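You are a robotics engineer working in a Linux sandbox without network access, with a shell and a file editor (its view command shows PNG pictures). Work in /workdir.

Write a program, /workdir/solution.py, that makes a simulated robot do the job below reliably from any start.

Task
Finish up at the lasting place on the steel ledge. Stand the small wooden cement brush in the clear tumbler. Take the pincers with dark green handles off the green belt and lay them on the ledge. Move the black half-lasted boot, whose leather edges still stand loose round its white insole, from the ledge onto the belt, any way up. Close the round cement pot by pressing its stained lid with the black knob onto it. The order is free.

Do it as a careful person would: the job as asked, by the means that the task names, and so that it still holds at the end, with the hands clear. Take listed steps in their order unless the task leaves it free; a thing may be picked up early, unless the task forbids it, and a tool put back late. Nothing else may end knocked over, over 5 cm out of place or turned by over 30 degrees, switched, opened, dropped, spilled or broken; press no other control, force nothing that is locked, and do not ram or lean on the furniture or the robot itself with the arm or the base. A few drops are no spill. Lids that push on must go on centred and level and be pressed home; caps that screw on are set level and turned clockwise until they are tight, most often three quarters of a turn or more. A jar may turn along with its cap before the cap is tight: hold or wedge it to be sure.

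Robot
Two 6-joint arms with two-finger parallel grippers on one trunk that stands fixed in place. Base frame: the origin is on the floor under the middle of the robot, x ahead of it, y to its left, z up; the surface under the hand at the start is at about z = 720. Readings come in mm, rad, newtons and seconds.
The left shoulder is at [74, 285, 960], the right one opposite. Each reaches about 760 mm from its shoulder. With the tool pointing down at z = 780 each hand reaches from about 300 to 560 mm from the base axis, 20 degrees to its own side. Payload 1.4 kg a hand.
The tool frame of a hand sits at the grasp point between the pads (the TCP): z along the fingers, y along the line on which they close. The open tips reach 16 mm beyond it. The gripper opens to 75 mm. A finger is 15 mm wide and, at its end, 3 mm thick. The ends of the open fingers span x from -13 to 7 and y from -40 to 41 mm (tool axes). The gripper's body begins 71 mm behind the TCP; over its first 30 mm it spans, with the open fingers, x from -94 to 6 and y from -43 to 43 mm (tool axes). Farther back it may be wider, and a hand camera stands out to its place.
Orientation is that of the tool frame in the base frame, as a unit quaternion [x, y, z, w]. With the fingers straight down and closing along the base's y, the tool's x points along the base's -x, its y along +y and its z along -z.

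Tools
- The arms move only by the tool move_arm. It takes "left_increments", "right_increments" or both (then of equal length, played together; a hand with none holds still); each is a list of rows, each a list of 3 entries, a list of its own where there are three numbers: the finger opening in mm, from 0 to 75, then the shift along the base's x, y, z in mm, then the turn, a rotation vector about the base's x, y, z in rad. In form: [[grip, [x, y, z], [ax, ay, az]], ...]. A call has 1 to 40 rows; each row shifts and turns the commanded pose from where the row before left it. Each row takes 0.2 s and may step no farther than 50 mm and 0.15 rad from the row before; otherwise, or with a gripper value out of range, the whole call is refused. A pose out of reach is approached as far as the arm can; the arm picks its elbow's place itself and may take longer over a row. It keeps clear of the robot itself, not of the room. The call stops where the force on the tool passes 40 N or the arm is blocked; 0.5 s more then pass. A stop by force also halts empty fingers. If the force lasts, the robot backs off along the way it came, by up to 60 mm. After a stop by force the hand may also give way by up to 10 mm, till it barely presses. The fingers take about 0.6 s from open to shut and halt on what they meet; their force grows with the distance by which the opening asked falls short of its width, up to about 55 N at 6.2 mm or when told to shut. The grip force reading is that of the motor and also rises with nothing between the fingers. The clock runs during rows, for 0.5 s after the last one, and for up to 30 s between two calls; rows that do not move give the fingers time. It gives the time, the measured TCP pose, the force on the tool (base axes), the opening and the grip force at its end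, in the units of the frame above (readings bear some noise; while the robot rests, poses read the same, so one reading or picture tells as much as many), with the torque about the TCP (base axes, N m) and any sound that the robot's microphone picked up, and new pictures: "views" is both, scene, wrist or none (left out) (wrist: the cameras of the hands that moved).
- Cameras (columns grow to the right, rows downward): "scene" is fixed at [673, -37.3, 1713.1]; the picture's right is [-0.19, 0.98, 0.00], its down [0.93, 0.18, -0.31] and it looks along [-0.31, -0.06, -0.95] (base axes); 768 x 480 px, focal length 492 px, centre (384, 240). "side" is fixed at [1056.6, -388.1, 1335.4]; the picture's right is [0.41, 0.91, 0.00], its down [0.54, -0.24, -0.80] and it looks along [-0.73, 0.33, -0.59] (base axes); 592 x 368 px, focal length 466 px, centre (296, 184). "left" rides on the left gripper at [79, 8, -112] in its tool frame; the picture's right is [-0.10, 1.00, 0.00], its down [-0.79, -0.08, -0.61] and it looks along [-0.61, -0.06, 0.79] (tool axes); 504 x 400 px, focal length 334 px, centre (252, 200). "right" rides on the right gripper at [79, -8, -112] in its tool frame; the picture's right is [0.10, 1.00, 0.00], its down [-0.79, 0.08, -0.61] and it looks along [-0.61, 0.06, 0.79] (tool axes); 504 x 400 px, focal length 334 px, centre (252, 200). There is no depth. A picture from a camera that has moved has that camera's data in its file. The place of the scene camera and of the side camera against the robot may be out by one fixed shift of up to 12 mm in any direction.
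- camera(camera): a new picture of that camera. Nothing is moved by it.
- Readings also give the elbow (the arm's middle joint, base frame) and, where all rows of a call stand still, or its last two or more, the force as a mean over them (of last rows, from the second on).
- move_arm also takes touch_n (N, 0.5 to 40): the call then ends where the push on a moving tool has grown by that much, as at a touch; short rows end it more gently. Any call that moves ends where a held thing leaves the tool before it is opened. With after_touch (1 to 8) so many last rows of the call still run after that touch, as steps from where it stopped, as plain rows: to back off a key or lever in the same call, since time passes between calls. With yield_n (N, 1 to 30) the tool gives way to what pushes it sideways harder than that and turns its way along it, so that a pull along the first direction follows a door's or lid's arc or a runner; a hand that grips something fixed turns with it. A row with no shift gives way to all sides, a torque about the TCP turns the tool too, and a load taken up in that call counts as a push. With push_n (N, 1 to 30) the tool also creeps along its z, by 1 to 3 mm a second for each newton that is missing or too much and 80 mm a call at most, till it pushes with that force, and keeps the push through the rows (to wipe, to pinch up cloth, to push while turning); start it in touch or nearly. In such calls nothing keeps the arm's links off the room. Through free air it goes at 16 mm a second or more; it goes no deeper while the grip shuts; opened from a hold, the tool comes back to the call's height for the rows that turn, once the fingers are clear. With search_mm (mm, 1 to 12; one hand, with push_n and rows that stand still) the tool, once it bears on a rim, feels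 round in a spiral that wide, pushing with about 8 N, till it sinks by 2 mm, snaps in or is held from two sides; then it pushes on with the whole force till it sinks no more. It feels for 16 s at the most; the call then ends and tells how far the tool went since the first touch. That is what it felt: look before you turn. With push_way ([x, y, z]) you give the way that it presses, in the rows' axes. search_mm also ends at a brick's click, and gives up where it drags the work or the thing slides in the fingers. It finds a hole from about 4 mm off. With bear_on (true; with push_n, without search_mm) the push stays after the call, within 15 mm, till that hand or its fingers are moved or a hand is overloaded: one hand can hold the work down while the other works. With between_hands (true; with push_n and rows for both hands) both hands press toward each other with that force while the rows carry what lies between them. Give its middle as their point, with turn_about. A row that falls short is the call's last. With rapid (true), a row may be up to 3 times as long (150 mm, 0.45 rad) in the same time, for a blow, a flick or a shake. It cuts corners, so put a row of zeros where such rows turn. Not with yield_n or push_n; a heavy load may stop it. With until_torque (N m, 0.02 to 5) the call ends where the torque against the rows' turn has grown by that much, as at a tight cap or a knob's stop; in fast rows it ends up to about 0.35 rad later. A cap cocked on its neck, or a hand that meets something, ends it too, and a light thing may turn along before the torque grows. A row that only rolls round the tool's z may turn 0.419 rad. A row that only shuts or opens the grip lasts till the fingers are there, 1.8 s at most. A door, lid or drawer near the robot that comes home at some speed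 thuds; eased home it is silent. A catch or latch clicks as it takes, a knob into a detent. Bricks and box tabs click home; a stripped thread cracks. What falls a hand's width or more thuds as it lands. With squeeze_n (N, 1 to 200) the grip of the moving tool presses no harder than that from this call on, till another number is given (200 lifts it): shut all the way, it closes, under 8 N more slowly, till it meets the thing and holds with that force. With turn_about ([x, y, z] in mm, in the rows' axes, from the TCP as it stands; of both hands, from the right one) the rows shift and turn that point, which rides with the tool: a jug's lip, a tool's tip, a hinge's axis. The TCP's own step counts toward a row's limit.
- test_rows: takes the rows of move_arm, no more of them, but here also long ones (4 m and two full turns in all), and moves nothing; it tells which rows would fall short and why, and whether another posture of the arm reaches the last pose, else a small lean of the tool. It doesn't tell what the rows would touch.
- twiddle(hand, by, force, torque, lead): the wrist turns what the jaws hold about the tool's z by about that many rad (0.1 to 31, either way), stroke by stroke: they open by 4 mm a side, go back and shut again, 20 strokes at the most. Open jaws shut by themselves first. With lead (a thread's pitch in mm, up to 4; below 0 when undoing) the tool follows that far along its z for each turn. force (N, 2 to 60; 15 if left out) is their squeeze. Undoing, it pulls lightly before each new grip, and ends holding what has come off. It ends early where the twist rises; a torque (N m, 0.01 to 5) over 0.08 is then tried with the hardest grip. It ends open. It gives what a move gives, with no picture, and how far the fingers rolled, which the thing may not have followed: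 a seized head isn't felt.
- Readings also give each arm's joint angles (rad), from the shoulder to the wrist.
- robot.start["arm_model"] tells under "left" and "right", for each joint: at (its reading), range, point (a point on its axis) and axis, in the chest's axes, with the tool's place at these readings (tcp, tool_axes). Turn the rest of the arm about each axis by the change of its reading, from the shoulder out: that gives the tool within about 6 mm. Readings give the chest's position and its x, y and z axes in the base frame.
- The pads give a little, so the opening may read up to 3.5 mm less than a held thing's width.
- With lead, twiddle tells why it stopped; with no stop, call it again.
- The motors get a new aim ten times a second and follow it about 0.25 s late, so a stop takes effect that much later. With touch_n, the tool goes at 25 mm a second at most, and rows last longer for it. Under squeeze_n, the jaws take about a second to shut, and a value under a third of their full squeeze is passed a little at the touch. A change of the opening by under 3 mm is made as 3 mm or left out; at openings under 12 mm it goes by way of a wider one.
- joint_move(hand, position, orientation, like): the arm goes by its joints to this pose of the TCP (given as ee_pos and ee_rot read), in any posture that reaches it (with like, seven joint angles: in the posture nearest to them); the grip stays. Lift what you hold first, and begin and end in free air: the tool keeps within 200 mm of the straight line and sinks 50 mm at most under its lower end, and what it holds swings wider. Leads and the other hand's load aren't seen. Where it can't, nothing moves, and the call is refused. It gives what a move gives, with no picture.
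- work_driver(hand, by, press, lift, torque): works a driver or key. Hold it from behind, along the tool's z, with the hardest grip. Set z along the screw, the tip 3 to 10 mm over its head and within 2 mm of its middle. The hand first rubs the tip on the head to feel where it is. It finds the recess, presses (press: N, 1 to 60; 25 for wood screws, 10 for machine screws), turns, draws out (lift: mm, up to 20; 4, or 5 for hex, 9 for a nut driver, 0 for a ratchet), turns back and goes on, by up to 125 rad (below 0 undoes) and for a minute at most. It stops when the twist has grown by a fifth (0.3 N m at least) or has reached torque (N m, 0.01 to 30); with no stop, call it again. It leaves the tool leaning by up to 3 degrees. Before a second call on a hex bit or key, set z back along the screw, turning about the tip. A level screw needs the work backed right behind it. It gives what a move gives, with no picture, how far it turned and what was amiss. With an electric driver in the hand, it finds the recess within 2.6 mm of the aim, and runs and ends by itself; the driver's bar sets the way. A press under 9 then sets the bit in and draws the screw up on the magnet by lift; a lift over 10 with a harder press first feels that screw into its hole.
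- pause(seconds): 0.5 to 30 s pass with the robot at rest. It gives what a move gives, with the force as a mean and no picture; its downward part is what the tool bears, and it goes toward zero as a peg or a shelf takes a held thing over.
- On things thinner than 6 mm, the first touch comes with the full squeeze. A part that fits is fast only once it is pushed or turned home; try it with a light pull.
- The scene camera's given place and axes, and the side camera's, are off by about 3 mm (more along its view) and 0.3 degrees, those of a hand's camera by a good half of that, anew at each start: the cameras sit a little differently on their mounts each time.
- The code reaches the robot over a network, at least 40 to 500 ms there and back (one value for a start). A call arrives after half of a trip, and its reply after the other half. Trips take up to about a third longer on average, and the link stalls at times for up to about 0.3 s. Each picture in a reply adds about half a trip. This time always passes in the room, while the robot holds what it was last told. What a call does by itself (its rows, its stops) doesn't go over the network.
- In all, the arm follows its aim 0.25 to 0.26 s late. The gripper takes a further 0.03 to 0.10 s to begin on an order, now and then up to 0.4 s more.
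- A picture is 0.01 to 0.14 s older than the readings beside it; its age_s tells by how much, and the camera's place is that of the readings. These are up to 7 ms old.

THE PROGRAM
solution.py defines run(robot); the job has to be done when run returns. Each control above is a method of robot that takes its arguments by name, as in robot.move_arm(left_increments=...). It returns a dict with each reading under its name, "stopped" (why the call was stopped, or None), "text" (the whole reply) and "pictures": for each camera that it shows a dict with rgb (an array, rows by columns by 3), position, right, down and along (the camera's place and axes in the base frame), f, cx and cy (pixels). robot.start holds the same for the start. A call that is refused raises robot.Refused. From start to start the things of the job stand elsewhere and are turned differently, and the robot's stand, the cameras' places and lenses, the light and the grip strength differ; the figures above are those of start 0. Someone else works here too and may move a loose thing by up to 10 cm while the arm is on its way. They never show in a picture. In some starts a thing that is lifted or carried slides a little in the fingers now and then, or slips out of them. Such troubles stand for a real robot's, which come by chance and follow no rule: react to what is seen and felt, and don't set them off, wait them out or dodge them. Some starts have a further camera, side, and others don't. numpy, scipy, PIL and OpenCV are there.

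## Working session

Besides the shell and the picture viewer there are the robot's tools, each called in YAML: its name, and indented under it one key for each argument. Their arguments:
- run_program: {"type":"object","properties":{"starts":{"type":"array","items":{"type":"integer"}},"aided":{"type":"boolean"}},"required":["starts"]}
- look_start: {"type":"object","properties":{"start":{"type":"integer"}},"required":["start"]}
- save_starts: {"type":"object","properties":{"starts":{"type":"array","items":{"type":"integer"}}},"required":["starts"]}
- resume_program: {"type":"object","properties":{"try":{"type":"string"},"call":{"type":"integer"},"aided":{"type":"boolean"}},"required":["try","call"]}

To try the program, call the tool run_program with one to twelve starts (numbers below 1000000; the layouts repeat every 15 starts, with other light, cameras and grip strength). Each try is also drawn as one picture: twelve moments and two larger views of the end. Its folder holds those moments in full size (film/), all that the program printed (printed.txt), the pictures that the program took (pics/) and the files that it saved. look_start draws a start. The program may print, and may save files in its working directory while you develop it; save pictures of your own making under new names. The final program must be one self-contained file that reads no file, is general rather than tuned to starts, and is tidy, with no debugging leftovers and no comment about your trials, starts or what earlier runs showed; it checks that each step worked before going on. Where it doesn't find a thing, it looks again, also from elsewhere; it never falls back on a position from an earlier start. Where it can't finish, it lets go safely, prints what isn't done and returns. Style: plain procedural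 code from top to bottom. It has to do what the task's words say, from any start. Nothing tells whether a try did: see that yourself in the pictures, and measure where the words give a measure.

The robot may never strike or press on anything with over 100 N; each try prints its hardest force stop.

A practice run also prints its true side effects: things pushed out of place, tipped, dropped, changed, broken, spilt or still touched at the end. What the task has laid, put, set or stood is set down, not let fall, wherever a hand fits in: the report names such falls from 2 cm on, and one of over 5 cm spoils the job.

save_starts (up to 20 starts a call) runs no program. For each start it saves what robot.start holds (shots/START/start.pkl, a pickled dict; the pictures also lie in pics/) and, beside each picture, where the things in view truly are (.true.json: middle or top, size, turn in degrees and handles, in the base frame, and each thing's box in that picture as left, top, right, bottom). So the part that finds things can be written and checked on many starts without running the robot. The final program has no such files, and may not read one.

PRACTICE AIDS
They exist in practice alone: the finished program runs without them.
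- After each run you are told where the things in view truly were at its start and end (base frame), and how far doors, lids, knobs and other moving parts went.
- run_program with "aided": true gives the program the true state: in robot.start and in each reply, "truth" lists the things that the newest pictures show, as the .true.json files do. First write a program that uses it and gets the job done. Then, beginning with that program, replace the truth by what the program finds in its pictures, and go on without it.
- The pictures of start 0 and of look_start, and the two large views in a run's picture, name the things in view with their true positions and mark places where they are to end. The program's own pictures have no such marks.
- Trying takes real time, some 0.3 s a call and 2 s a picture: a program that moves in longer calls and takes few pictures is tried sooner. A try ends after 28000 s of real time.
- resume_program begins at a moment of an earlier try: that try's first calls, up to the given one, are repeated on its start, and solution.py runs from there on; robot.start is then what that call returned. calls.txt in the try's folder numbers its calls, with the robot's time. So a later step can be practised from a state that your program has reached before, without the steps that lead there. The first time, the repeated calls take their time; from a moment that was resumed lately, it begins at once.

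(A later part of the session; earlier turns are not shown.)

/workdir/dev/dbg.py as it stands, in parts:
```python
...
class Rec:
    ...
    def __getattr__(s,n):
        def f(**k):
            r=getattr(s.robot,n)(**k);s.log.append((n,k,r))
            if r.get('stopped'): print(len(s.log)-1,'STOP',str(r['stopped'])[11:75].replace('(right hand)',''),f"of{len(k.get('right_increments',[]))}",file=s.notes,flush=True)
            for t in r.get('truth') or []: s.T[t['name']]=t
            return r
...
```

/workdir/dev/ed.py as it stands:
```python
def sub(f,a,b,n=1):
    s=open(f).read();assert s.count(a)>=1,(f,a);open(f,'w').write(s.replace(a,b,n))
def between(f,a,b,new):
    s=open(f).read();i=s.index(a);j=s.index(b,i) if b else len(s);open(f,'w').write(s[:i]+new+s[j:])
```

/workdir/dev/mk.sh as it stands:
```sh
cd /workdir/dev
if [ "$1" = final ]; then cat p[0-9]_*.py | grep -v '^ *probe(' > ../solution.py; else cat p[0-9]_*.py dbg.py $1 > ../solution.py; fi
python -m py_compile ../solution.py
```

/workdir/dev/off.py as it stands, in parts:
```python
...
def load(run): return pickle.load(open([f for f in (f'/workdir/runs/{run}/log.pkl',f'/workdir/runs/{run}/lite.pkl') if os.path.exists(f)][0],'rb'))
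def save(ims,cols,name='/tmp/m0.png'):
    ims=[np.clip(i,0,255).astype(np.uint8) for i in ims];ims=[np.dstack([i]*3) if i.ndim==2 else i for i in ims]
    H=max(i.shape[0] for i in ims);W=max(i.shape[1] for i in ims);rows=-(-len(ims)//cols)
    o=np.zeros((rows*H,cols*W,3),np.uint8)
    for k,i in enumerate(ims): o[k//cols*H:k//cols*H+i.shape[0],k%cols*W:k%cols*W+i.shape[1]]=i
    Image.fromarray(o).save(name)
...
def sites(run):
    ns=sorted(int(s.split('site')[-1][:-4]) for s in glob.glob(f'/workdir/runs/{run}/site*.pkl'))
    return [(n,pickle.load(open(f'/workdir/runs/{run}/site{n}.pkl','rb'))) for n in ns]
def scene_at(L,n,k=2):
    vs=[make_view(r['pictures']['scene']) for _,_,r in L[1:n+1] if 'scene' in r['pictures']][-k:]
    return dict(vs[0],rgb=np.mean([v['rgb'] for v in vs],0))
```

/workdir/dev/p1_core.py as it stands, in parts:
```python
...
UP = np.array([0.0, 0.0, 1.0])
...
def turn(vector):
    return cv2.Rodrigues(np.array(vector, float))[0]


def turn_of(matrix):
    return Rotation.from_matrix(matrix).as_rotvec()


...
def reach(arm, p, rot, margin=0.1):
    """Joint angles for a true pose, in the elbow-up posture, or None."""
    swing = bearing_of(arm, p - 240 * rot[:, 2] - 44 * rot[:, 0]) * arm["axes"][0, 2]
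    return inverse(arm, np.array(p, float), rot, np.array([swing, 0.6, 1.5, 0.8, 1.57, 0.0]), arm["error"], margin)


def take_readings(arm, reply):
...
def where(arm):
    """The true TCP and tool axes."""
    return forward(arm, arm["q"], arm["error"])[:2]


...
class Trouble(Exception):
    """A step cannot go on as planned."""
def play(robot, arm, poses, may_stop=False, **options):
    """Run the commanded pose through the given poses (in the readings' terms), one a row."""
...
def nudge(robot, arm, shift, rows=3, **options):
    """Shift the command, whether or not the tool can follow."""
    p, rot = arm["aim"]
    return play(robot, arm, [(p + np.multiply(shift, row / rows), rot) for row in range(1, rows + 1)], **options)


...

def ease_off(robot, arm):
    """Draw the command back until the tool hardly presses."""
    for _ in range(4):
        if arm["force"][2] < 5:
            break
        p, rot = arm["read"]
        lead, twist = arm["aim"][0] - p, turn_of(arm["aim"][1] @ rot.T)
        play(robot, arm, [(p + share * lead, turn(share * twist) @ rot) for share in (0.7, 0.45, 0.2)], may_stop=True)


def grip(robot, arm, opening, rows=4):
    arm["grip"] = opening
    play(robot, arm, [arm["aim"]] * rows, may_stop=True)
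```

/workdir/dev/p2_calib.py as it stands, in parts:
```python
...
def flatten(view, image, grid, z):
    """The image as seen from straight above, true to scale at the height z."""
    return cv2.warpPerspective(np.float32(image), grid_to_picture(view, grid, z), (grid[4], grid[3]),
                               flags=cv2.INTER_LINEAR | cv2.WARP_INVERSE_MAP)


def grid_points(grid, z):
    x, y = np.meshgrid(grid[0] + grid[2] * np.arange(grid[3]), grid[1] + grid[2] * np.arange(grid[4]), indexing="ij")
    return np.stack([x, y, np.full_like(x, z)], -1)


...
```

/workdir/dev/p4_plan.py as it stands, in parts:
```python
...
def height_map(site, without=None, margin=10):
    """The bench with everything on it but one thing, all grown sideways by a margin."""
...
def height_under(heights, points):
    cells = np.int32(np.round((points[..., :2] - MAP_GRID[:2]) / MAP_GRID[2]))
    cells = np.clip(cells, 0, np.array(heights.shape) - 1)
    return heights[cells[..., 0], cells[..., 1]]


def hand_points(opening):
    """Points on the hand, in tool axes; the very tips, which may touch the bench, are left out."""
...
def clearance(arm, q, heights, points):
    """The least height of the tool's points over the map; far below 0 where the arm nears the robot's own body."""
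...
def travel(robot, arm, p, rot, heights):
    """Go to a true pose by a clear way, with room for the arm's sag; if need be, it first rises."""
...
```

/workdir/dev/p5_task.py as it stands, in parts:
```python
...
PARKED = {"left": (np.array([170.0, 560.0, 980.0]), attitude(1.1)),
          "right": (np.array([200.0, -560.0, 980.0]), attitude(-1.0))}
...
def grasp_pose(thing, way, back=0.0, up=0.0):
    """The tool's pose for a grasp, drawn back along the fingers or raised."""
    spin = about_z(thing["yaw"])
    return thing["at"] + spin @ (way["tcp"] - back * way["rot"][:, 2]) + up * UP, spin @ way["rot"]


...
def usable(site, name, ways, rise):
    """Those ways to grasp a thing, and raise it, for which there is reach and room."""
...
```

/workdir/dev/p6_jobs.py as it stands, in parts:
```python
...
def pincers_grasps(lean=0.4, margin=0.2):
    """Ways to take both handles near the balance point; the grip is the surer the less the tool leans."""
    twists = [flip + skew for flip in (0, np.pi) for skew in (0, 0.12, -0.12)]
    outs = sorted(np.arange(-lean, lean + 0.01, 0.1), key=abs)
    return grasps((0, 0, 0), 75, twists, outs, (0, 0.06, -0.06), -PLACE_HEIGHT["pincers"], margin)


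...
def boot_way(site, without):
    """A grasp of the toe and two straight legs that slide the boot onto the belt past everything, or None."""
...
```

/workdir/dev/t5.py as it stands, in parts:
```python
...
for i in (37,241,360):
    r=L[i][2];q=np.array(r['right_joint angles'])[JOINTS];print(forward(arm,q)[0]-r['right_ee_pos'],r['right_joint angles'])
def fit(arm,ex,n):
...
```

View /workdir/runs/034_start207/film.png

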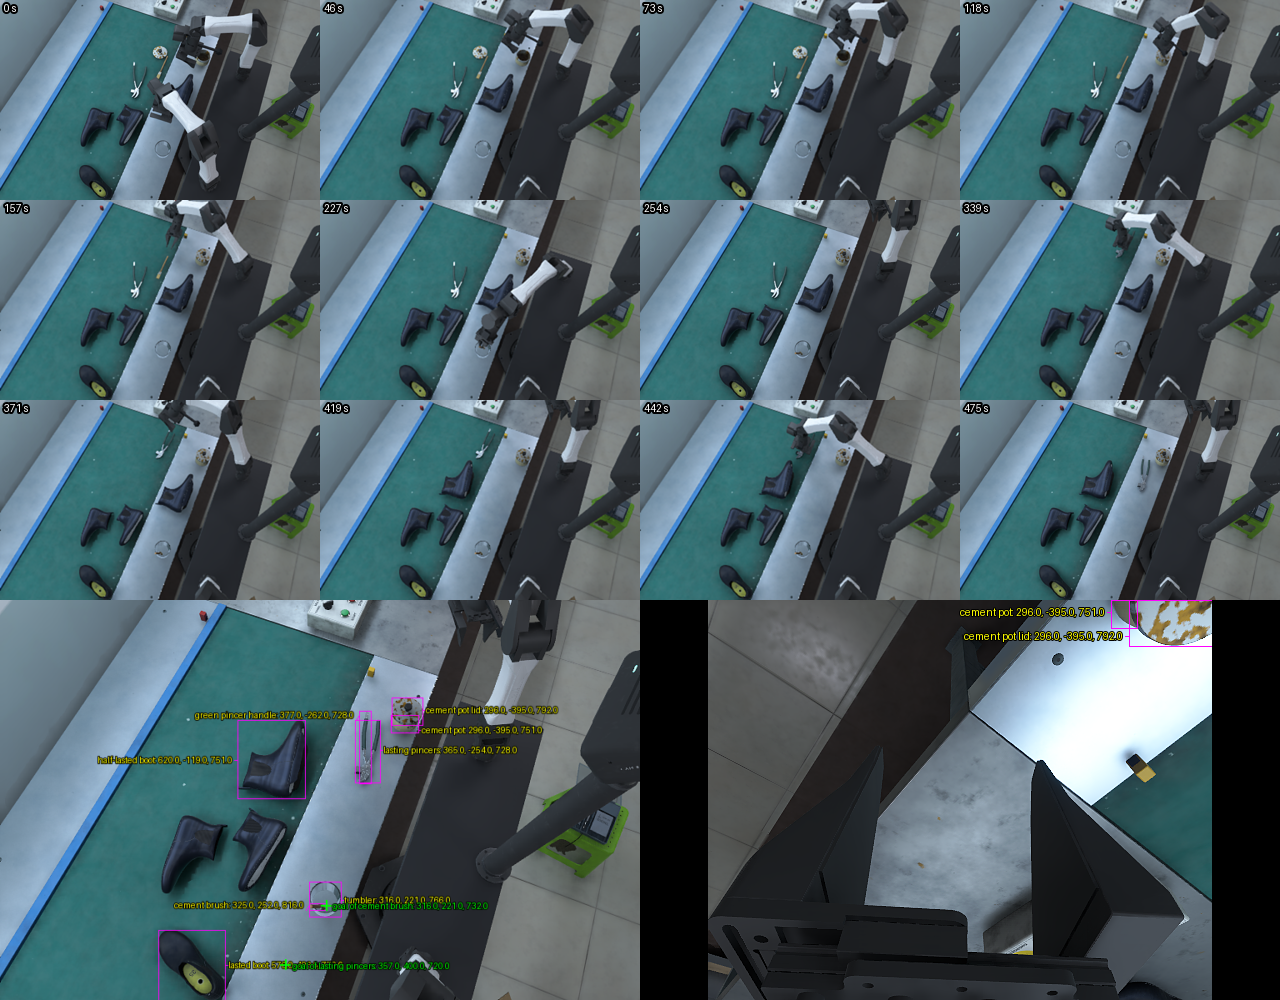

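```bash
cd /workdir/dev; cat > t18.py <<'E'
from off import *
import off
S=dict(sites('034_start207'));L=load('034_start207')
ims=[]
for n in (182,215,219):
    s=S[n];p=s['things']['pincers'];arm=s['arm']
    print(n,p['at'],np.degrees(p['yaw']),p['score'],'barred',len(s['barred']))
    for nm,ways in (('sound',pincers_grasps()),('wide',pincers_grasps(0.7,0.1))):
        print(' ',nm,len(list(usable(s,'pincers',ways,45))),len(ways))
    h=height_map(s,'pincers',5);cnt={}
    for w in pincers_grasps():
        why=[]
        for b,u in((0,0),(90,0),(0,45)):
            q=reach(arm,*grasp_pose(p,w,b,u),0.2)
            why.append('R' if q is None else 'C' if clearance(arm,q,h,hand_points(75))<0 else '.')
        cnt[''.join(why)]=cnt.get(''.join(why),0)+1
    print('  ',cnt)
    print('  boot',boot_way(s,None) is not None,boot_way(s,'pincers') is not None)
    v=scene_at(L,n);im=flatten(v,v['rgb'],(200.,-650.,1.5,400,500),720.)
    H=height_map(s,None,0);Hh=height_under(H,grid_points((200.,-650.,1.5,400,500),0))
    im[...,0]+=70*(Hh>721)
    ims.append(im)
save(ims,3)
E
python t18.py
```

```text
182 [ 535.6 -172.4  726. ] 105.88235294117648 0.5391680002212524 barred 0
  sound 64 162
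  wide 106 270
   {'...': 64, '.RR': 12, 'RRR': 37, '.R.': 25, 'CR.': 7, 'C..': 17}
  boot False True
215 [ 554.1 -421.   726. ] 87.4216899219113 0.5983290672302246 barred 0
  sound 0 162
  wide 0 270
   {'CRC': 16, 'RRR': 86, 'C.C': 49, 'CRR': 11}
  boot False True
219 [ 558.1 -420.   726. ] 89.14056330730378 0.5718987584114075 barred 0
  sound 46 162
  wide 117 270
   {'.R.': 6, 'RRR': 97, '.RR': 12, '...': 46, 'CR.': 1}
  boot True True
```

View /tmp/m0.png

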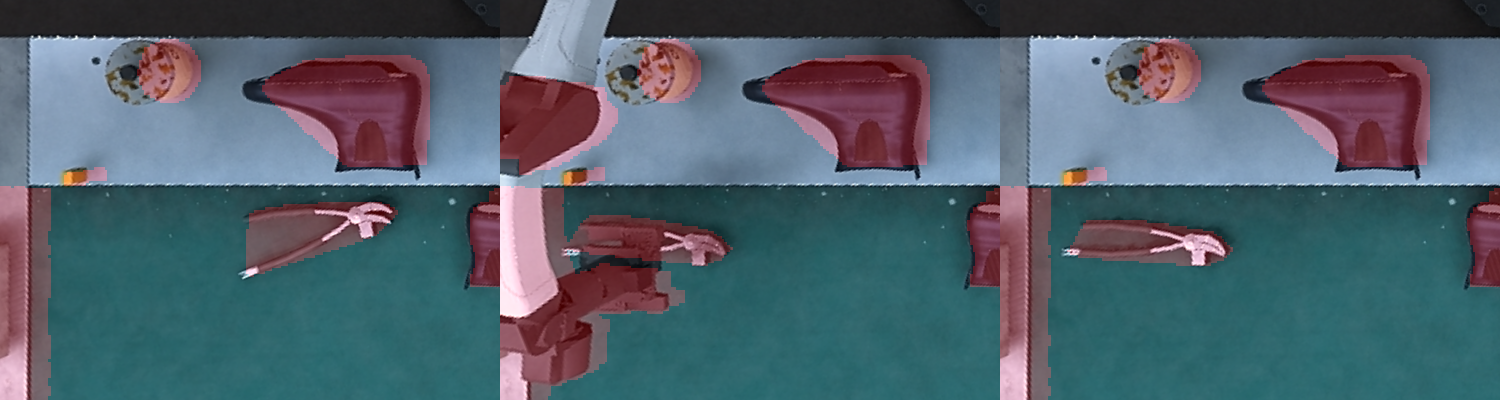

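```bash
cd /workdir/dev; cat dump.py; python dump.py 034_start207 199 219
```

```text
exec(open('/workdir/dev/off.py').read())
def dump(r,a,b):
    L=load(r);S=sites(r);arm=([s for n,s in S if n>b] or [S[-1][1]])[0]['arm'];print('--',r)
    for i in range(a,b+1):
        n,k,rp=L[i]
        if 'time' in rp and n!='pause':
            take_readings(arm,rp);p,R=where(arm);rows=k.get('right_increments',[[0]])
            tips=(p+np.array([(x,y*(arm['width']/2+2),16) for x in (-13,2) for y in (1,-1)])@R.T)[:,2]
            print(i,f'{len(rows)}r g{rows[-1][0]:.0f}',p.round(),f'tip{tips.min():.1f}/{tips.max():.1f} w{arm["width"]}','F',arm['force'].round(),(rp['stopped'] or '')[14:70],rp.get('heard') or '')
if __name__=='__main__':
    a=sys.argv[1:]
    while a: dump(a[0],int(a[1]),int(a[2]));a=a[3:]
-- 034_start207
199 6r g0 [ 538. -173.  733.] tip716.7/717.0 w43.6 F [-5. -2.  8.]  
200 7r g0 [ 527. -175.  752.] tip733.4/738.3 w43.5 F [-6. -3. -6.]  
201 2r g0 [ 540. -171.  783.] tip766.5/766.6 w43.2 F [-5. -2. -3.]  
202 15r g0 [ 553. -418.  769.] tip751.0/754.9 w43.2 F [ 2.  0. -3.]  
203 5r g0 [ 556. -424.  735.] tip718.7/719.6 w43.2 F [12. -1. -5.]  
204 1r g0 [ 555. -425.  735.] tip718.8/719.9 w43.2 F [-1.  0. -4.]  
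205 1r g0 [ 558. -426.  741.] tip724.2/724.8 w43.2 F [ 8. -1. -6.]  
206 4r g0 [ 561. -427.  740.] tip723.7/724.2 w43.2 F [-7.  0. -3.]  
207 4r g67 [ 558. -424.  735.] tip718.9/719.3 w67.2 F [-1. -0. -1.]  
208 8r g67 [ 559. -425.  779.] tip759.3/767.7 w67.2 F [ 4. -0. -2.]  
209 32r g67 [ 557. -429.  779.] tip759.5/767.8 w67.2 F [-6.  2.  0.]  
210 1r g0 [ 557. -429.  779.] tip759.6/767.8 w67.2 F [ 0.  0. -0.]  
213 22r g67 [ 513. -408.  922.] tip905.9/910.4 w67.2 F [ 9. -2.  3.]  
216 5r g67 [ 499. -405.  959.] tip943.1/947.3 w67.2 F [ 3. -0. -0.]  
217 13r g67 [ 201. -560.  980.] tip963.8/963.8 w67.2 F [ 0.  1. -1.]  
```

```bash
cd /workdir/dev; cat > t19.py <<'E'
from off import *
np.set_printoptions(precision=3)
L=load('034_start207');S=dict(sites('034_start207'));arm=S[215]['arm']
print(arm['range'].T)
for i in range(201,218):
    n,k,r=L[i]
    if 'time' in r:
        rows=k.get('right_increments')
        tot=(np.sum([x[1] for x in rows],0).round(1),np.sum([x[2] for x in rows],0).round(2)) if rows else k
        print(i,n,r['time'],tot,r['right_ee_pos'],r['right_joint angles'])
        if i in(206,208,209,210): print('   ',r['text'][:260].replace('\n',' | '))
E
python t19.py
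```

```text
[[-2.583 -1.536  0.035 -1.536  0.035 -2.059]
 [ 3.019  2.059  3.054  1.536  3.107  2.059]]
201 move_arm 334.9 (array([11.2,  1.6, 24.6]), array([ 0.01, -0.1 ,  0.  ])) [531.0, -169.2, 781.3] [0.363, 1.108, 0.0, 0.93, 1.159, 1.576, -1.531]
202 move_arm 338.5 (array([   9.3, -245.4,  -24.9]), array([-0.  ,  0.1 , -0.31])) [542.7, -408.6, 768.7] [-0.134, 1.232, 0.0, 0.737, 1.306, 1.567, -1.724]
203 move_arm 340.2 (array([  6.6,  -7.3, -27.3]), array([-0.04, -0.07, -0.  ])) [546.9, -414.3, 733.9] [-0.14, 1.23, 0.0, 0.881, 1.107, 1.583, -1.726]
204 move_arm 341.1 (array([ 2.4, -1.6,  7.5]), array([-0.01, -0.02,  0.  ])) [545.6, -415.6, 734.1] [-0.14, 1.218, 0.0, 0.908, 1.089, 1.595, -1.724]
205 move_arm 342.0 (array([ 3.7, -0.3,  7.3]), array([ 0.  , -0.02, -0.  ])) [548.3, -416.4, 739.1] [-0.14, 1.21, 0.0, 0.906, 1.089, 1.595, -1.726]
206 move_arm 343.4 (array([  1. ,   0.5, -11.7]), array([ 0., -0., -0.])) [551.9, -417.3, 738.4] [-0.141, 1.21, 0.0, 0.904, 1.073, 1.593, -1.726]
    time: 343.4 | left_ee_pos: [174.1, 560.8, 979.6] | left_ee_rot: [-0.522, 0.853, 0.0, -0.001] | left_contact_force: [0.0, -0.3, 0.0] | left_ft_torque: [-0.02, 0.03, 0.01] | left_width: 75.0 | left_grip_force: 0.1 | left_joint angles: [-1.15, 0.216, 0.0, 1.585, 1.34, 1.573, -
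207 move_arm 345.1 (array([0., 0., 0.]), array([0., 0., 0.])) [549.1, -414.4, 733.6] [-0.14, 1.218, 0.0, 0.906, 1.077, 1.583, -1.726]
208 move_arm 347.0 (array([-14.1,  10.4,  71.7]), array([0.05, 0.11, 0.  ])) [546.0, -414.4, 781.4] [-0.147, 1.382, 0.0, 0.387, 1.543, 1.562, -1.742]
    time: 347.0 | left_ee_pos: [174.1, 560.8, 979.6] | left_ee_rot: [-0.522, 0.853, 0.0, -0.001] | left_contact_force: [0.2, -0.5, 0.4] | left_ft_torque: [0.04, 0.01, -0.01] | left_width: 75.0 | left_grip_force: 0.0 | left_joint angles: [-1.15, 0.216, 0.0, 1.585, 1.34, 1.573, -
209 move_arm 347.9 (array([-349.9, -128.2,  155.1]), array([-0.18,  0.12, -2.56])) [544.1, -418.9, 781.3] [-0.157, 1.367, 0.0, 0.419, 1.525, 1.559, -1.724]
    time: 347.9 | left_ee_pos: [174.1, 560.8, 979.6] | left_ee_rot: [-0.522, 0.853, 0.0, -0.001] | left_contact_force: [0.6, 0.1, -0.4] | left_ft_torque: [0.0, 0.01, -0.01] | left_width: 75.0 | left_grip_force: 0.0 | left_joint angles: [-1.15, 0.216, 0.0, 1.585, 1.34, 1.573, -0
210 joint_move 348.7 {'hand': 'right', 'position': [544.1, -418.9, 781.3], 'like': [-0.15774851137804824, 1.3716965424038954, 0.0, 0.40913145563817493, 1.5303565098941248, 1.5587150481166439, -1.7253046052934733], 'orientation': [-0.7030513246201143, 0.7060515436440977, 0.07200525657560203, -0.04500328535975126]} [544.6, -418.5, 781.4] [-0.155, 1.367, 0.0, 0.419, 1.524, 1.56, -1.724]
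    time: 348.7 | left_ee_pos: [174.1, 560.8, 979.6] | left_ee_rot: [-0.522, 0.853, 0.0, -0.001] | left_contact_force: [0.4, -0.1, -0.9] | left_ft_torque: [-0.02, 0.02, -0.02] | left_width: 75.0 | left_grip_force: 0.1 | left_joint angles: [-1.15, 0.216, 0.0, 1.585, 1.34, 1.573,
213 move_arm 362.6 (array([-40.6,  19.5, 137.5]), array([-0.04, -0.42, -1.78])) [504.1, -398.3, 917.9] [-0.213, 0.696, 0.0, 1.119, 1.091, 1.585, 0.003]
214 pause 363.8 {'seconds': 0.5} [503.9, -398.5, 917.6] [-0.213, 0.696, 0.0, 1.119, 1.091, 1.585, 0.003]
216 move_arm 371.3 (array([-14. ,   4.1,  46.6]), array([0.  , 0.  , 0.01])) [490.1, -395.2, 955.4] [-0.213, 0.66, 0.0, 1.028, 1.237, 1.585, 0.002]
217 move_arm 374.6 (array([-290.7, -146.9,   13.5]), array([ 0.16,  0.24, -0.77])) [199.9, -542.6, 978.8] [-1.033, 0.257, 0.0, 1.553, 1.396, 1.583, -0.047]
```

```bash
cd /workdir/dev; python - <<'E'
from off import *
np.set_printoptions(precision=3)
L=load('034_start207')
for i in (208,209):
    n,k,r=L[i];print({a:b for a,b in r.items() if not a.startswith(('left','right','chest','text','pic'))});print(r['text'][-500:]);print(np.array([[x[0],*x[1],*x[2]] for x in k['right_increments']])[:9])
# how often do calls end early without a stop?
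import glob,os
for d in sorted(glob.glob('/workdir/runs/03[0-4]_*')):
    try: L=pickle.load(open(d+'/lite.pkl','rb'))
    except Exception: continue
    t=0
    for i,(n,k,r) in enumerate(L):
        if 'time' in r:
            rows=k.get('right_increments') or k.get('left_increments')
            if rows and not r['stopped'] and r['time']-t<0.2*len(rows): print(os.path.basename(d),i,len(rows),round(r['time']-t,1),r['right_joint angles'])
            t=r['time']
E
```

```text
{'stopped': None, 'time': 347.0}
1, -1.5]
right_ft_torque: [-0.02, 0.05, 0.01]
right_width: 67.2
right_grip_force: 0.1
right_joint angles: [-0.147, 1.382, 0.0, 0.387, 1.543, 1.562, -1.742]
right_elbow: [336.1, -341.1, 1008.9]
right hand out of reach, approached as far as the arm can: row 6 (row 6: joint 4 at its end (1 is at the shoulder); short by 13.0 mm and 0.0 rad)
right joints allow a turn about the tool's z of: [0.0, -0.175]
chest position: [-0.1, 0.1, 960.0]
chest axes: [[1.0, 0.0, 0.0], [0.0, 1.0, 0.0], [0.0, 0.0, 1.0]]
[[ 67.2   -13.762  10.087  -7.362   0.053   0.108   0.004]
 [ 67.2    -0.001   0.037  11.257  -0.      0.      0.   ]
 [ 67.2    -0.014   0.039  11.265  -0.      0.      0.   ]
 [ 67.2    -0.028   0.041  11.273  -0.      0.      0.   ]
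 [ 67.2    -0.045   0.043  11.284  -0.      0.      0.   ]
 [ 67.2    -0.065   0.046  11.296  -0.      0.      0.   ]
 [ 67.2    -0.089   0.049  11.31   -0.      0.      0.   ]
 [ 67.2    -0.121   0.054  11.329  -0.      0.      0.   ]]
{'stopped': None, 'time': 347.9}
, 0.3]
right_ft_torque: [-0.04, -0.03, 0.02]
right_width: 67.2
right_grip_force: 0.0
right_joint angles: [-0.157, 1.367, 0.0, 0.419, 1.525, 1.559, -1.724]
right_elbow: [335.2, -343.8, 1012.8]
right hand out of reach, approached as far as the arm can: row 1 (row 1: joint 4 at its end (1 is at the shoulder); short by 9.0 mm and 0.052 rad)
right joints allow a turn about the tool's z of: [0.0, -0.175]
chest position: [-0.1, 0.1, 960.0]
chest axes: [[1.0, 0.0, 0.0], [0.0, 1.0, 0.0], [0.0, 0.0, 1.0]]
[[ 67.2    -3.288 -14.284 -12.847   0.011   0.029  -0.078]
 [ 67.2    -3.288 -14.284 -12.847   0.011   0.029  -0.078]
 [ 67.2    -9.482 -12.039   8.972  -0.007   0.003  -0.08 ]
 [ 67.2    -9.482 -12.039   8.972  -0.007   0.003  -0.08 ]
 [ 67.2   -10.572 -10.787   8.774  -0.006   0.004  -0.08 ]
 [ 67.2   -10.572 -10.787   8.774  -0.006   0.004  -0.08 ]
 [ 67.2   -11.488  -9.443   8.528  -0.006   0.004  -0.08 ]
 [ 67.2   -11.488  -9.443   8.528  -0.006   0.004  -0.08 ]
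 [ 67.2   -12.223  -8.032   8.234  -0.006   0.004  -0.08 ]]
034_start207 209 32 0.9 [-0.157, 1.367, 0.0, 0.419, 1.525, 1.559, -1.724]
```

```bash
cd /workdir/dev; python - <<'E'
from off import *
import glob,os,re
keys=set()
for d in sorted(glob.glob('/workdir/runs/0[23]*_*')):
    try: L=pickle.load(open(d+'/lite.pkl','rb'))
    except Exception: continue
    for i,(n,k,r) in enumerate(L):
        keys|=set(r)
        m=re.search(r'out of reach.*',r.get('text',''))
        if m: print(os.path.basename(d),i,len(k.get('right_increments',[])),m.group(0)[45:170],r['right_joint angles'])
print(keys)
E
ls /workdir/runs/*/lite.pkl | wc -l
```

```text
034_start207 178 4 n: row 1 (row 1: the arm can't take that pose from this posture; short by 0.0 mm and 0.052 rad) [0.206, 0.846, 0.0, 1.67, 0.449, 1.59, -1.583]
034_start207 207 4 n: row 1 (row 1: the arm can't take that pose from this posture; short by 0.0 mm and 0.052 rad) [-0.14, 1.218, 0.0, 0.906, 1.077, 1.583, -1.726]
034_start207 208 8 n: row 6 (row 6: joint 4 at its end (1 is at the shoulder); short by 13.0 mm and 0.0 rad) [-0.147, 1.382, 0.0, 0.387, 1.543, 1.562, -1.742]
034_start207 209 32 n: row 1 (row 1: joint 4 at its end (1 is at the shoulder); short by 9.0 mm and 0.052 rad) [-0.157, 1.367, 0.0, 0.419, 1.525, 1.559, -1.724]
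{'stopped in row 7 (right hand)', 'right_elbow', "left joints allow a turn about the tool's z of", 'left_grip_force', 'left_joint angles', 'stopped in row 8 (right hand)', 'stopped', 'left_mean force', 'stopped in row 1 (right hand)', 'right_joint angles', 'right hand out of reach, approached as far as the arm can', 'taken', 'left_ft_torque', 'chest position', 'left_ee_pos', 'arm_model', 'stopped in row 4 (right hand)', 'left_elbow', 'right_width', 'stopped in row 6 (right hand)', 'right_ee_rot', 'right_mean force', 'right_ee_pos', 'right_ft_torque', 'time', 'right_contact_force', "right joints allow a turn about the tool's z of", 'heard', 'chest axes', 'left_ee_rot', 'text', 'left_width', 'right_grip_force', 'pictures', 'left_contact_force'}
7
```

```bash
cd /workdir/dev; cat > t20.py <<'E'
from off import *
np.set_printoptions(precision=3)
def track(run,a=0,b=9999,only=None):
    L=load(run);r=L[0][2];p=np.array(r['right_ee_pos']);R=Rotation.from_quat(r['right_ee_rot']).as_matrix();out=[]
    for i,(n,k,r) in enumerate(L):
        if 'time' not in r: continue
        pr=np.array(r['right_ee_pos']);Rr=Rotation.from_quat(r['right_ee_rot']).as_matrix()
        for g,s,t in k.get('right_increments',[]): p=p+s;R=turn(t)@R
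        if n=='joint_move': p=np.array(k['position']);R=Rotation.from_quat(k['orientation']).as_matrix()
        if r.get('stopped'): p,R=pr,Rr
        out.append((i,p-pr,turn_of(R@Rr.T)))
        if a<=i<=b and n!='pause': print(i,len(k.get('right_increments',[])),(p-pr).round(1),turn_of(R@Rr.T),r['right_width'],np.round(r['right_contact_force']),'OUT' if 'out of reach' in r['text'] else '',r['right_joint angles'][3:])
    return out
if __name__=='__main__':
    track('034_start207',160,209)
E
python t20.py
```

```text
160 1 [ 1.9 -0.9  4.3] [ 0.007 -0.011 -0.006] 35.9 [ 5.  1. -2.]  [1.079, 0.805, 1.593, -1.529]
163 3 [ 2.  -0.5 -3.9] [ 0.003 -0.007 -0.007] 35.9 [-7. -2.  2.]  [1.04, 0.789, 1.595, -1.511]
164 1 [ 1.7 -0.5 -3.8] [ 0.    -0.006 -0.003] 35.9 [-7. -2.  1.]  [1.026, 0.782, 1.595, -1.508]
165 3 [ 1.2 -0.7 -4.8] [-0.004 -0.002  0.001] 35.9 [-8. -2.  2.]  [1.005, 0.768, 1.595, -1.508]
166 2 [ 1.1 -0.8 -8.7] [-0.004 -0.002  0.002] 35.9 [-8. -2.  3.]  [1.005, 0.768, 1.597, -1.506]
167 2 [  1.   -0.4 -12.7] [-0.001 -0.007  0.002] 35.9 [-9. -2.  5.]  [0.99, 0.782, 1.597, -1.504]
168 2 [  1.1  -0.5 -16.6] [-0.004 -0.008  0.004] 36.0 [-5.  0.  6.]  [0.99, 0.78, 1.597, -1.503]
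169 2 [  0.9  -0.4 -20.7] [-0.001 -0.008  0.007] 36.0 [-2.  0.  7.]  [0.986, 0.784, 1.597, -1.501]
170 2 [  1.   -0.5 -24.4] [ 0.002 -0.007  0.007] 36.0 [-8. -1.  8.]  [0.986, 0.784, 1.6, -1.501]
171 2 [  1.   -0.3 -28.3] [ 0.002 -0.007  0.007] 36.0 [-10.  -2.  10.]  [0.986, 0.784, 1.6, -1.501]
172 6 [ -1.4  -0.8 -25.7] [ 0.004  0.003 -0.008] 11.8 [-6. -1.  8.]  [0.99, 0.764, 1.602, -1.517]
173 14 [-4.2 -5.7  4.8] [-0.015  0.009  0.009] 11.8 [ 6.  2. -4.]  [1.653, 0.41, 1.576, -1.564]
174 2 [ 0.4 -4.8  9.5] [-0.019 -0.01   0.004] 11.8 [ 4.  2. -4.]  [1.672, 0.447, 1.578, -1.587]
175 1 [ 5.3 -3.5 12.7] [-0.018 -0.026  0.001] 11.8 [ 4.  1. -5.]  [1.677, 0.445, 1.581, -1.585]
176 1 [10.4 -1.6 14.6] [-0.014 -0.044 -0.   ] 11.8 [ 5.  1. -5.]  [1.672, 0.454, 1.587, -1.583]
177 5 [13.2 -0.5  3.8] [-0.007 -0.057 -0.005] 11.8 [-7. -1.  2.]  [1.67, 0.443, 1.59, -1.587]
178 4 [14.8 -0.5  3.6] [-0.005 -0.061 -0.002] 35.9 [-2.  0.  1.] OUT [1.67, 0.449, 1.59, -1.583]
179 8 [-0.3 -1.   6.4] [-0.006 -0.059 -0.01 ] 35.9 [ 3. -1. -2.]  [1.642, 0.737, 1.571, -1.593]
180 38 [ 1.  -3.1  5.4] [-0.025  0.048 -0.008] 35.9 [ 1. -2. -0.]  [1.595, 1.37, 1.531, -0.084]
183 22 [ 1.6 -3.  -2.9] [-0.007 -0.052  0.005] 74.8 [-14.  -5.  -1.]  [0.754, 1.377, 1.557, -1.508]
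186 4 [ 3.5 -1.   5. ] [-0.006 -0.07   0.006] 74.8 [-4. -1.  0.]  [1.005, 1.093, 1.578, -1.52]
187 1 [4.  0.5 7.7] [-0.003 -0.074  0.003] 74.8 [ 9.  3. -2.]  [1.016, 1.084, 1.583, -1.52]
188 1 [3.8 0.3 7.1] [-0.001 -0.071  0.002] 74.8 [ 6.  3. -2.]  [1.019, 1.08, 1.585, -1.515]
191 3 [-0.4 -2.  -5.2] [-0.006 -0.049  0.003] 74.8 [-9. -4.  2.]  [1.004, 1.045, 1.585, -1.527]
192 1 [ 0.4 -1.4 -3. ] [-0.003 -0.054  0.002] 74.8 [-4. -0.  2.]  [1.004, 1.042, 1.585, -1.531]
193 3 [-1.  -1.7 -5. ] [-0.001 -0.05   0.004] 74.8 [ 5.  1. -0.]  [1.002, 1.018, 1.583, -1.531]
194 2 [-1.2 -2.2 -8.5] [-0.002 -0.049  0.002] 74.8 [1. 0. 2.]  [1.004, 1.014, 1.585, -1.531]
195 2 [ -1.4  -2.  -12.5] [-0.002 -0.049  0.002] 74.8 [-2. -2.  4.]  [1.004, 1.014, 1.585, -1.531]
196 2 [ -1.2  -2.3 -16.3] [-0.002 -0.049  0.002] 74.8 [-2. -1.  5.]  [1.004, 1.014, 1.585, -1.531]
197 2 [ -1.3  -2.1 -20.3] [ 0.    -0.048  0.002] 74.8 [-7. -2.  8.]  [1.002, 1.016, 1.585, -1.529]
198 2 [ -1.4  -1.8 -24.1] [ 0.003 -0.048  0.002] 74.8 [-8. -2.  9.]  [0.998, 1.018, 1.588, -1.529]
199 6 [ -0.2  -1.2 -24.1] [ 0.009 -0.054  0.002] 43.6 [-5. -2.  8.]  [0.993, 1.028, 1.592, -1.529]
200 7 [11.1  1.5 24.6] [ 0.013 -0.098  0.004] 43.5 [-6. -3. -6.]  [0.843, 1.239, 1.569, -1.529]
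201 2 [ 8.8 -1.2 20. ] [-0.002 -0.099  0.003] 43.2 [-5. -2. -3.]  [0.93, 1.159, 1.576, -1.531]
202 15 [ 6.4 -7.3  7.7] [-0.036 -0.071 -0.001] 43.2 [ 2.  0. -3.]  [0.737, 1.306, 1.567, -1.724]
203 5 [ 8.8 -8.8 15.2] [-0.048 -0.087 -0.001] 43.2 [12. -1. -5.]  [0.881, 1.107, 1.583, -1.726]
204 1 [12.6 -9.1 22.5] [-0.047 -0.104 -0.002] 43.2 [-1.  0. -4.]  [0.908, 1.089, 1.595, -1.724]
205 1 [13.6 -8.6 24.8] [-0.045 -0.108 -0.004] 43.2 [ 8. -1. -6.]  [0.906, 1.089, 1.595, -1.726]
206 4 [11.  -7.2 13.8] [-0.04  -0.098 -0.004] 43.2 [-7.  0. -3.]  [0.904, 1.073, 1.593, -1.726]
207 4 [ 13.8 -10.1  18.6] [-0.053 -0.108 -0.004] 67.2 [-1. -0. -1.] OUT [0.906, 1.077, 1.583, -1.726]
208 8 [ 2.8  0.3 42.5] [-0.039 -0.108 -0.004] 67.2 [ 4. -0. -2.] OUT [0.387, 1.543, 1.562, -1.742]
209 32 [-345.3 -123.3  197.6] [-0.262  0.062 -2.535] 67.2 [-6.  2.  0.] OUT [0.419, 1.525, 1.559, -1.724]
```

```bash
cd /workdir/dev; python - <<'E'
exec(open('ed.py').read())
between('p1_core.py','''        take_readings(arm, reply)
        if reply["stopped"]:
            break''','''    return reply


def reset_command''','''        take_readings(arm, reply)
        short = "out of reach" in reply["text"]
        if reply["stopped"] or short:
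            break
    astray = np.linalg.norm(p - arm["read"][0]) > 60 or np.linalg.norm(turn_of(rot @ arm["read"][1].T)) > 0.2
    arm["aim"] = arm["read"] if reply["stopped"] or astray else (p, rot)
    arm["adrift"] = not reply["stopped"] and (short or astray or arm["adrift"])
    if (reply["stopped"] or astray) and not may_stop:
        raise Trouble("the arm does not get there: %s" % (reply["stopped"] or "it falls short"))
''')
between('p5_task.py','''    for _ in range(3):
        try:
            travel(robot, arm, *PARKED["right"]''','''

# ---------------------------------------------------------------- taking stock''','''    for _ in range(4):
        try:
            travel(robot, arm, *PARKED["right"], height_map(site))
        except Trouble:
            if not arm["adrift"]:
                nudge(robot, arm, 50 * UP, 4, may_stop=True)
        if arm["adrift"] or np.linalg.norm(arm["aim"][0] - arm["read"][0]) > 20:
            reset_command(robot, arm)
        if np.linalg.norm(where(arm)[0] - PARKED["right"][0]) < 60:
            break
''')
E
sed -n '/^def play/,/^def line/p' p1_core.py; sed -n '/^def park/,/^NAMES/p' p5_task.py
python - <<'E'
import sys;sys.path.insert(0,'/workdir/dev')
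from t20 import *
import os
for d in sorted(glob.glob('/workdir/runs/03[1-4]_*')):
    try: o=track(os.path.basename(d),1,0)
    except Exception as e: continue
    P=np.array([np.linalg.norm(x[1]) for x in o]);R=np.array([np.linalg.norm(x[2]) for x in o])
    print(os.path.basename(d),P.max().round(),o[P.argmax()][0],R.max().round(3),o[R.argmax()][0])
E
```

```text
def play(robot, arm, poses, may_stop=False, **options):
    """Run the commanded pose through the given poses (in the readings' terms), one a row."""
    rows, (p, rot) = [], arm["aim"]
    for p_next, rot_next in poses:
        shift, twist = p_next - p, turn_of(rot_next @ rot.T)
        parts = int(max(np.linalg.norm(shift) / 48, np.linalg.norm(twist) / 0.145)) + 1
        rows += [[float(arm["grip"]), (shift / parts).tolist(), (twist / parts).tolist()]] * parts
        p, rot = p_next, rot_next
    for first in range(0, len(rows), 40):
        reply = robot.move_arm(**{arm["hand"] + "_increments": rows[first:first + 40]}, **options)
        take_readings(arm, reply)
        short = "out of reach" in reply["text"]
        if reply["stopped"] or short:
            break
    astray = np.linalg.norm(p - arm["read"][0]) > 60 or np.linalg.norm(turn_of(rot @ arm["read"][1].T)) > 0.2
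    arm["aim"] = arm["read"] if reply["stopped"] or astray else (p, rot)
    arm["adrift"] = not reply["stopped"] and (short or astray or arm["adrift"])
    if (reply["stopped"] or astray) and not may_stop:
        raise Trouble("the arm does not get there: %s" % (reply["stopped"] or "it falls short"))
    return reply


def reset_command(robot, arm):
    """Where rows fell short the commanded pose is not known; set it to the measured one."""
    p, rot = arm["read"]
    try:
        reply = robot.joint_move(hand=arm["hand"], position=p.tolist(), like=np.insert(arm["q"], 2, 0).tolist(),
                                 orientation=Rotation.from_matrix(rot).as_quat().tolist())
        take_readings(arm, reply)
    except robot.Refused as refusal:
        print("Trouble in resetting the arm's command: %s" % refusal)
    arm["aim"], arm["adrift"] = (p, rot), False


def line(arm, q, p, rot, step):
def park(robot, site):
    """Take the arm out of the scene camera's way; from a cramped place it first rises."""
    arm = site["arm"]
    for _ in range(4):
        try:
            travel(robot, arm, *PARKED["right"], height_map(site))
        except Trouble:
            if not arm["adrift"]:
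                nudge(robot, arm, 50 * UP, 4, may_stop=True)
        if arm["adrift"] or np.linalg.norm(arm["aim"][0] - arm["read"][0]) > 20:
            reset_command(robot, arm)
        if np.linalg.norm(where(arm)[0] - PARKED["right"][0]) < 60:
            break


# ---------------------------------------------------------------- taking stock

NAMES = ("pot", "lid", "tumbler", "brush", "pincers", "boot")
031_start192 31.0 355 0.056 355
034_start194 51.0 91 0.122 190
034_start196 42.0 92 0.119 204
034_start197 33.0 155 0.118 215
034_start198 38.0 88 0.146 229
034_start207 417.0 209 2.549 209
034_start208 35.0 81 0.124 226
```

```bash
cd /workdir/dev; python - <<'E'
exec(open('ed.py').read())
sub('p1_core.py','''    astray = np.linalg.norm(p - arm["read"][0]) > 60 or np.linalg.norm(turn_of(rot @ arm["read"][1].T)) > 0.2
''','''    lead, twist = np.linalg.norm(p - arm["read"][0]), np.linalg.norm(turn_of(rot @ arm["read"][1].T))
    astray = (short or arm["adrift"]) and (lead > 60 or twist > 0.2)
''')
from t20 import *
track('034_start198',222,233);print();track('034_start194',183,194);print();track('034_start194',76,97)
E
python dump.py 034_start198 222 233
```

```text
222 1 [-2.1 -1.4 -3. ] [-0.002  0.005 -0.001] 64.0 [ 0. -0.  2.]  [2.501, 0.384, 1.56, 1.545]
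223 6 [ 2.4 -0.9 -3.1] [ 0.001 -0.009 -0.001] 37.0 [ 1. -1.  2.]  [2.508, 0.393, 1.564, 1.543]
224 3 [8.  3.3 4.7] [ 0.023 -0.026  0.006] 37.0 [ 1. -1. -5.]  [2.508, 0.461, 1.587, 1.553]
225 1 [13.2  5.9  5.6] [ 0.042 -0.049  0.   ] 36.6 [ 0. -1. -6.]  [2.496, 0.478, 1.585, 1.545]
226 1 [16.7  7.   6. ] [ 0.054 -0.064 -0.009] 36.6 [-2. -2. -3.]  [2.496, 0.475, 1.578, 1.539]
227 25 [29.8  4.9  9.9] [ 0.031 -0.106 -0.044] 36.6 [-12.  -2.  -1.]  [1.222, 1.059, 1.545, 1.541]
228 3 [36.1  3.2  7.4] [ 0.016 -0.129 -0.06 ] 36.6 [-2. -2. -1.]  [1.21, 1.044, 1.553, 1.564]
229 1 [36.   1.9  7.5] [ 0.021 -0.132 -0.06 ] 36.6 [-13.  -1.   1.]  [1.206, 1.023, 1.567, 1.585]
230 5 [26.9  2.9  2.5] [ 0.027 -0.096 -0.055] 36.6 [-3. -2.  0.]  [1.216, 0.96, 1.566, 1.581]
231 4 [11.2  0.7 -0.6] [ 0.01  -0.041 -0.026] 60.7 [-3.  1.  1.]  [1.204, 0.918, 1.55, 1.613]
232 11 [ 2.9 -1.   8. ] [ 0.003 -0.017 -0.003] 60.7 [ 0.  0. -1.]  [1.07, 1.257, 1.552, 1.607]
233 15 [-2.5  0.   2.7] [ 0.003  0.002 -0.   ] 60.7 [-0.  0. -0.]  [1.398, 1.456, 1.56, 0.063]

183 1 [-2.6  0.6 -2.9] [-0.001  0.007 -0.001] 64.0 [-0.  2.  3.]  [2.506, 0.382, 1.649, 1.251]
184 6 [-2.5  0.1 -3. ] [ 0.     0.006 -0.006] 37.6 [-1.  0.  1.]  [2.506, 0.384, 1.651, 1.253]
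185 3 [3.5 2.1 4.1] [ 0.018 -0.011 -0.   ] 37.6 [ 0.  0. -6.]  [2.503, 0.44, 1.669, 1.255]
186 2 [7.5 0.5 3.2] [ 0.01  -0.027  0.005] 37.6 [-0.  3. -3.]  [2.475, 0.471, 1.653, 1.171]
187 28 [12.7 -5.6  4.2] [-0.01  -0.05  -0.055] 35.3 [-10.   4.  -1.]  [0.915, 1.15, 1.656, 1.018]
188 4 [16.8 -8.2  0.1] [-0.03  -0.065 -0.075] 35.3 [-11.   4.   0.]  [0.913, 1.143, 1.653, 1.047]
189 1 [20.9 -8.4  1.4] [-0.031 -0.085 -0.067] 35.3 [-4.  1.  0.]  [0.929, 1.122, 1.67, 1.077]
190 1 [24.8 -8.7  2.6] [-0.032 -0.102 -0.059] 35.0 [-10.   2.  -0.]  [0.929, 1.122, 1.669, 1.077]
191 5 [25.4 -7.  -1.9] [-0.027 -0.104 -0.053] 35.0 [ 3. -2.  3.]  [0.941, 1.082, 1.67, 1.073]
192 4 [12.2 -2.1 -2.2] [-0.008 -0.052 -0.025] 59.1 [ 1. -1.  1.]  [0.932, 1.037, 1.669, 1.1]
193 11 [-3.2  1.1 -5.7] [ 0.008  0.02  -0.003] 59.1 [-9.  4. -2.]  [0.508, 1.492, 1.669, 1.098]
194 12 [-1.2  2.  -0.5] [-0.006 -0.008  0.004] 59.1 [ 3. -5.  2.]  [1.443, 1.374, 1.546, -0.141]

76 2 [ 1.7  0.3 -2.3] [ 0.001  0.005 -0.001] 22.4 [-3.  2.  1.]  [1.805, 0.695, 1.536, -0.091]
77 2 [ 1.3  0.1 -0.8] [-0.001 -0.    -0.001] 22.4 [-4.  2.  0.]  [1.799, 0.689, 1.538, -0.091]
78 2 [-0.2  1.4 -2.4] [ 0.002  0.005 -0.002] 22.4 [-0.  0.  2.]  [1.803, 0.677, 1.536, -0.091]
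79 2 [-1.7  2.5 -4. ] [ 0.005  0.011 -0.002] 22.4 [ 3. -3.  3.]  [1.812, 0.665, 1.536, -0.093]
80 2 [-3.1  3.5 -7. ] [ 0.009  0.018 -0.003] 22.4 [ 1. -0.  4.]  [1.81, 0.667, 1.536, -0.093]
81 2 [-4.4  4.4 -9.5] [ 0.013  0.022 -0.003] 22.4 [-0. -0.  5.]  [1.812, 0.663, 1.538, -0.091]
82 2 [ -5.8   5.1 -12.4] [ 0.019  0.028 -0.004] 22.4 [ 1. -1.  7.]  [1.813, 0.661, 1.538, -0.091]
83 2 [ -6.9   6.1 -15.3] [ 0.023  0.032 -0.004] 22.4 [-1. -0.  6.]  [1.813, 0.663, 1.538, -0.093]
84 5 [ -7.3   5.6 -19.5] [ 0.023  0.033 -0.005] 22.4 [-5.  4. 10.]  [1.808, 0.665, 1.536, -0.091]
85 5 [ -7.1   5.8 -25.4] [ 0.023  0.034 -0.006] 22.4 [-2.  1. 12.]  [1.808, 0.665, 1.536, -0.091]
86 5 [ -6.8   6.3 -31. ] [ 0.023  0.036 -0.004] 22.4 [-3.  2. 16.]  [1.808, 0.663, 1.536, -0.093]
87 5 [ -7.    6.6 -36.7] [ 0.023  0.037 -0.005] 22.4 [-4.  3. 19.]  [1.808, 0.663, 1.536, -0.093]
88 4 [ -7.1   7.1 -41.3] [ 0.022  0.036 -0.006] 22.4 [-5.  2. 22.]  [1.806, 0.663, 1.536, -0.093]
89 3 [ -7.5   7.  -44.5] [ 0.022  0.036 -0.006] 22.4 [-4.  3. 23.]  [1.808, 0.661, 1.536, -0.093]
90 3 [ -7.7   7.2 -47.4] [ 0.021  0.035 -0.007] 22.4 [-4.  3. 25.]  [1.808, 0.661, 1.536, -0.093]
91 2 [ -8.    7.4 -49.5] [ 0.023  0.036 -0.005] 22.4 [-2.  0. 28.]  [1.808, 0.66, 1.538, -0.091]
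93 3 [ -1.7   1.5 -12.6] [ 0.005  0.009 -0.001] 22.4 [-0. -0.  7.]  [1.805, 0.667, 1.538, -0.091]
94 3 [-0.2  0.6 -3.2] [ 0.001  0.004 -0.   ] 22.4 [ 2. -1.  3.]  [1.805, 0.67, 1.538, -0.091]
95 4 [-0.1  0.9 -3.1] [ 0.001  0.004 -0.   ] 48.2 [ 1. -2.  0.]  [1.805, 0.668, 1.538, -0.091]
96 8 [ 1.4 -2.1  4.9] [-0.008 -0.015  0.002] 48.2 [ 1.  0. -2.]  [1.672, 0.972, 1.538, -0.087]
-- 034_start198
222 1r g64 [ 267. -258.  755.] tip738.5/738.9 w64.0 F [ 0. -0.  2.]  
223 6r g0 [ 262. -258.  754.] tip738.3/738.7 w37.0 F [ 1. -1.  2.]  
224 3r g0 [ 254. -262.  763.] tip746.5/748.3 w37.0 F [ 1. -1. -5.]  
225 1r g0 [ 257. -261.  767.] tip750.4/752.1 w36.6 F [ 0. -1. -6.]  
226 1r g0 [ 259. -259.  768.] tip751.2/752.5 w36.6 F [-2. -2. -3.]  
227 25r g0 [ 488. -256.  764.] tip746.3/748.7 w36.6 F [-12.  -2.  -1.]  
228 3r g0 [ 495. -257.  762.] tip745.7/747.1 w36.6 F [-2. -2. -1.]  
229 1r g0 [ 502. -257.  760.] tip744.0/744.6 w36.6 F [-13.  -1.   1.]  
230 5r g0 [ 510. -260.  752.] tip735.7/736.9 w36.6 F [-3. -2.  0.]  
231 4r g61 [ 526. -257.  757.] tip737.8/743.3 w60.7 F [-3.  1.  1.]  
232 11r g61 [ 513. -257.  873.] tip854.7/859.0 w60.7 F [ 0.  0. -1.]  
233 15r g61 [ 203. -560.  977.] tip961.4/961.4 w60.7 F [-0.  0. -0.]  
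```

```bash
cd /workdir/dev; python - <<'E'
exec(open('ed.py').read())
between('p1_core.py','def ease_off','def grip(','''def ease_off(robot, arm):
    """Draw the command back until the tool hardly twists or presses what it holds."""
    for eased in range(4):
        p, rot = arm["read"]
        lead, twist = arm["aim"][0] - p, turn_of(arm["aim"][1] @ rot.T)
        if arm["force"][2] < 5 and (eased or np.linalg.norm(twist) < 0.045):
            break
        play(robot, arm, [(p + share * lead, turn(share * twist) @ rot) for share in (0.7, 0.45, 0.2)], may_stop=True)


''')
sub('dbg.py',"            for t in r.get('truth')","            if 'out of reach' in r.get('text',''): print(len(s.log)-1,'SHORT',r['text'].split('arm can: ')[1].split(chr(10))[0][:110],file=s.notes,flush=True)\n            for t in r.get('truth')")
E
sh mk.sh final; awk 'length>120' ../solution.py; sh mk.sh
```

```text
(no output)
```

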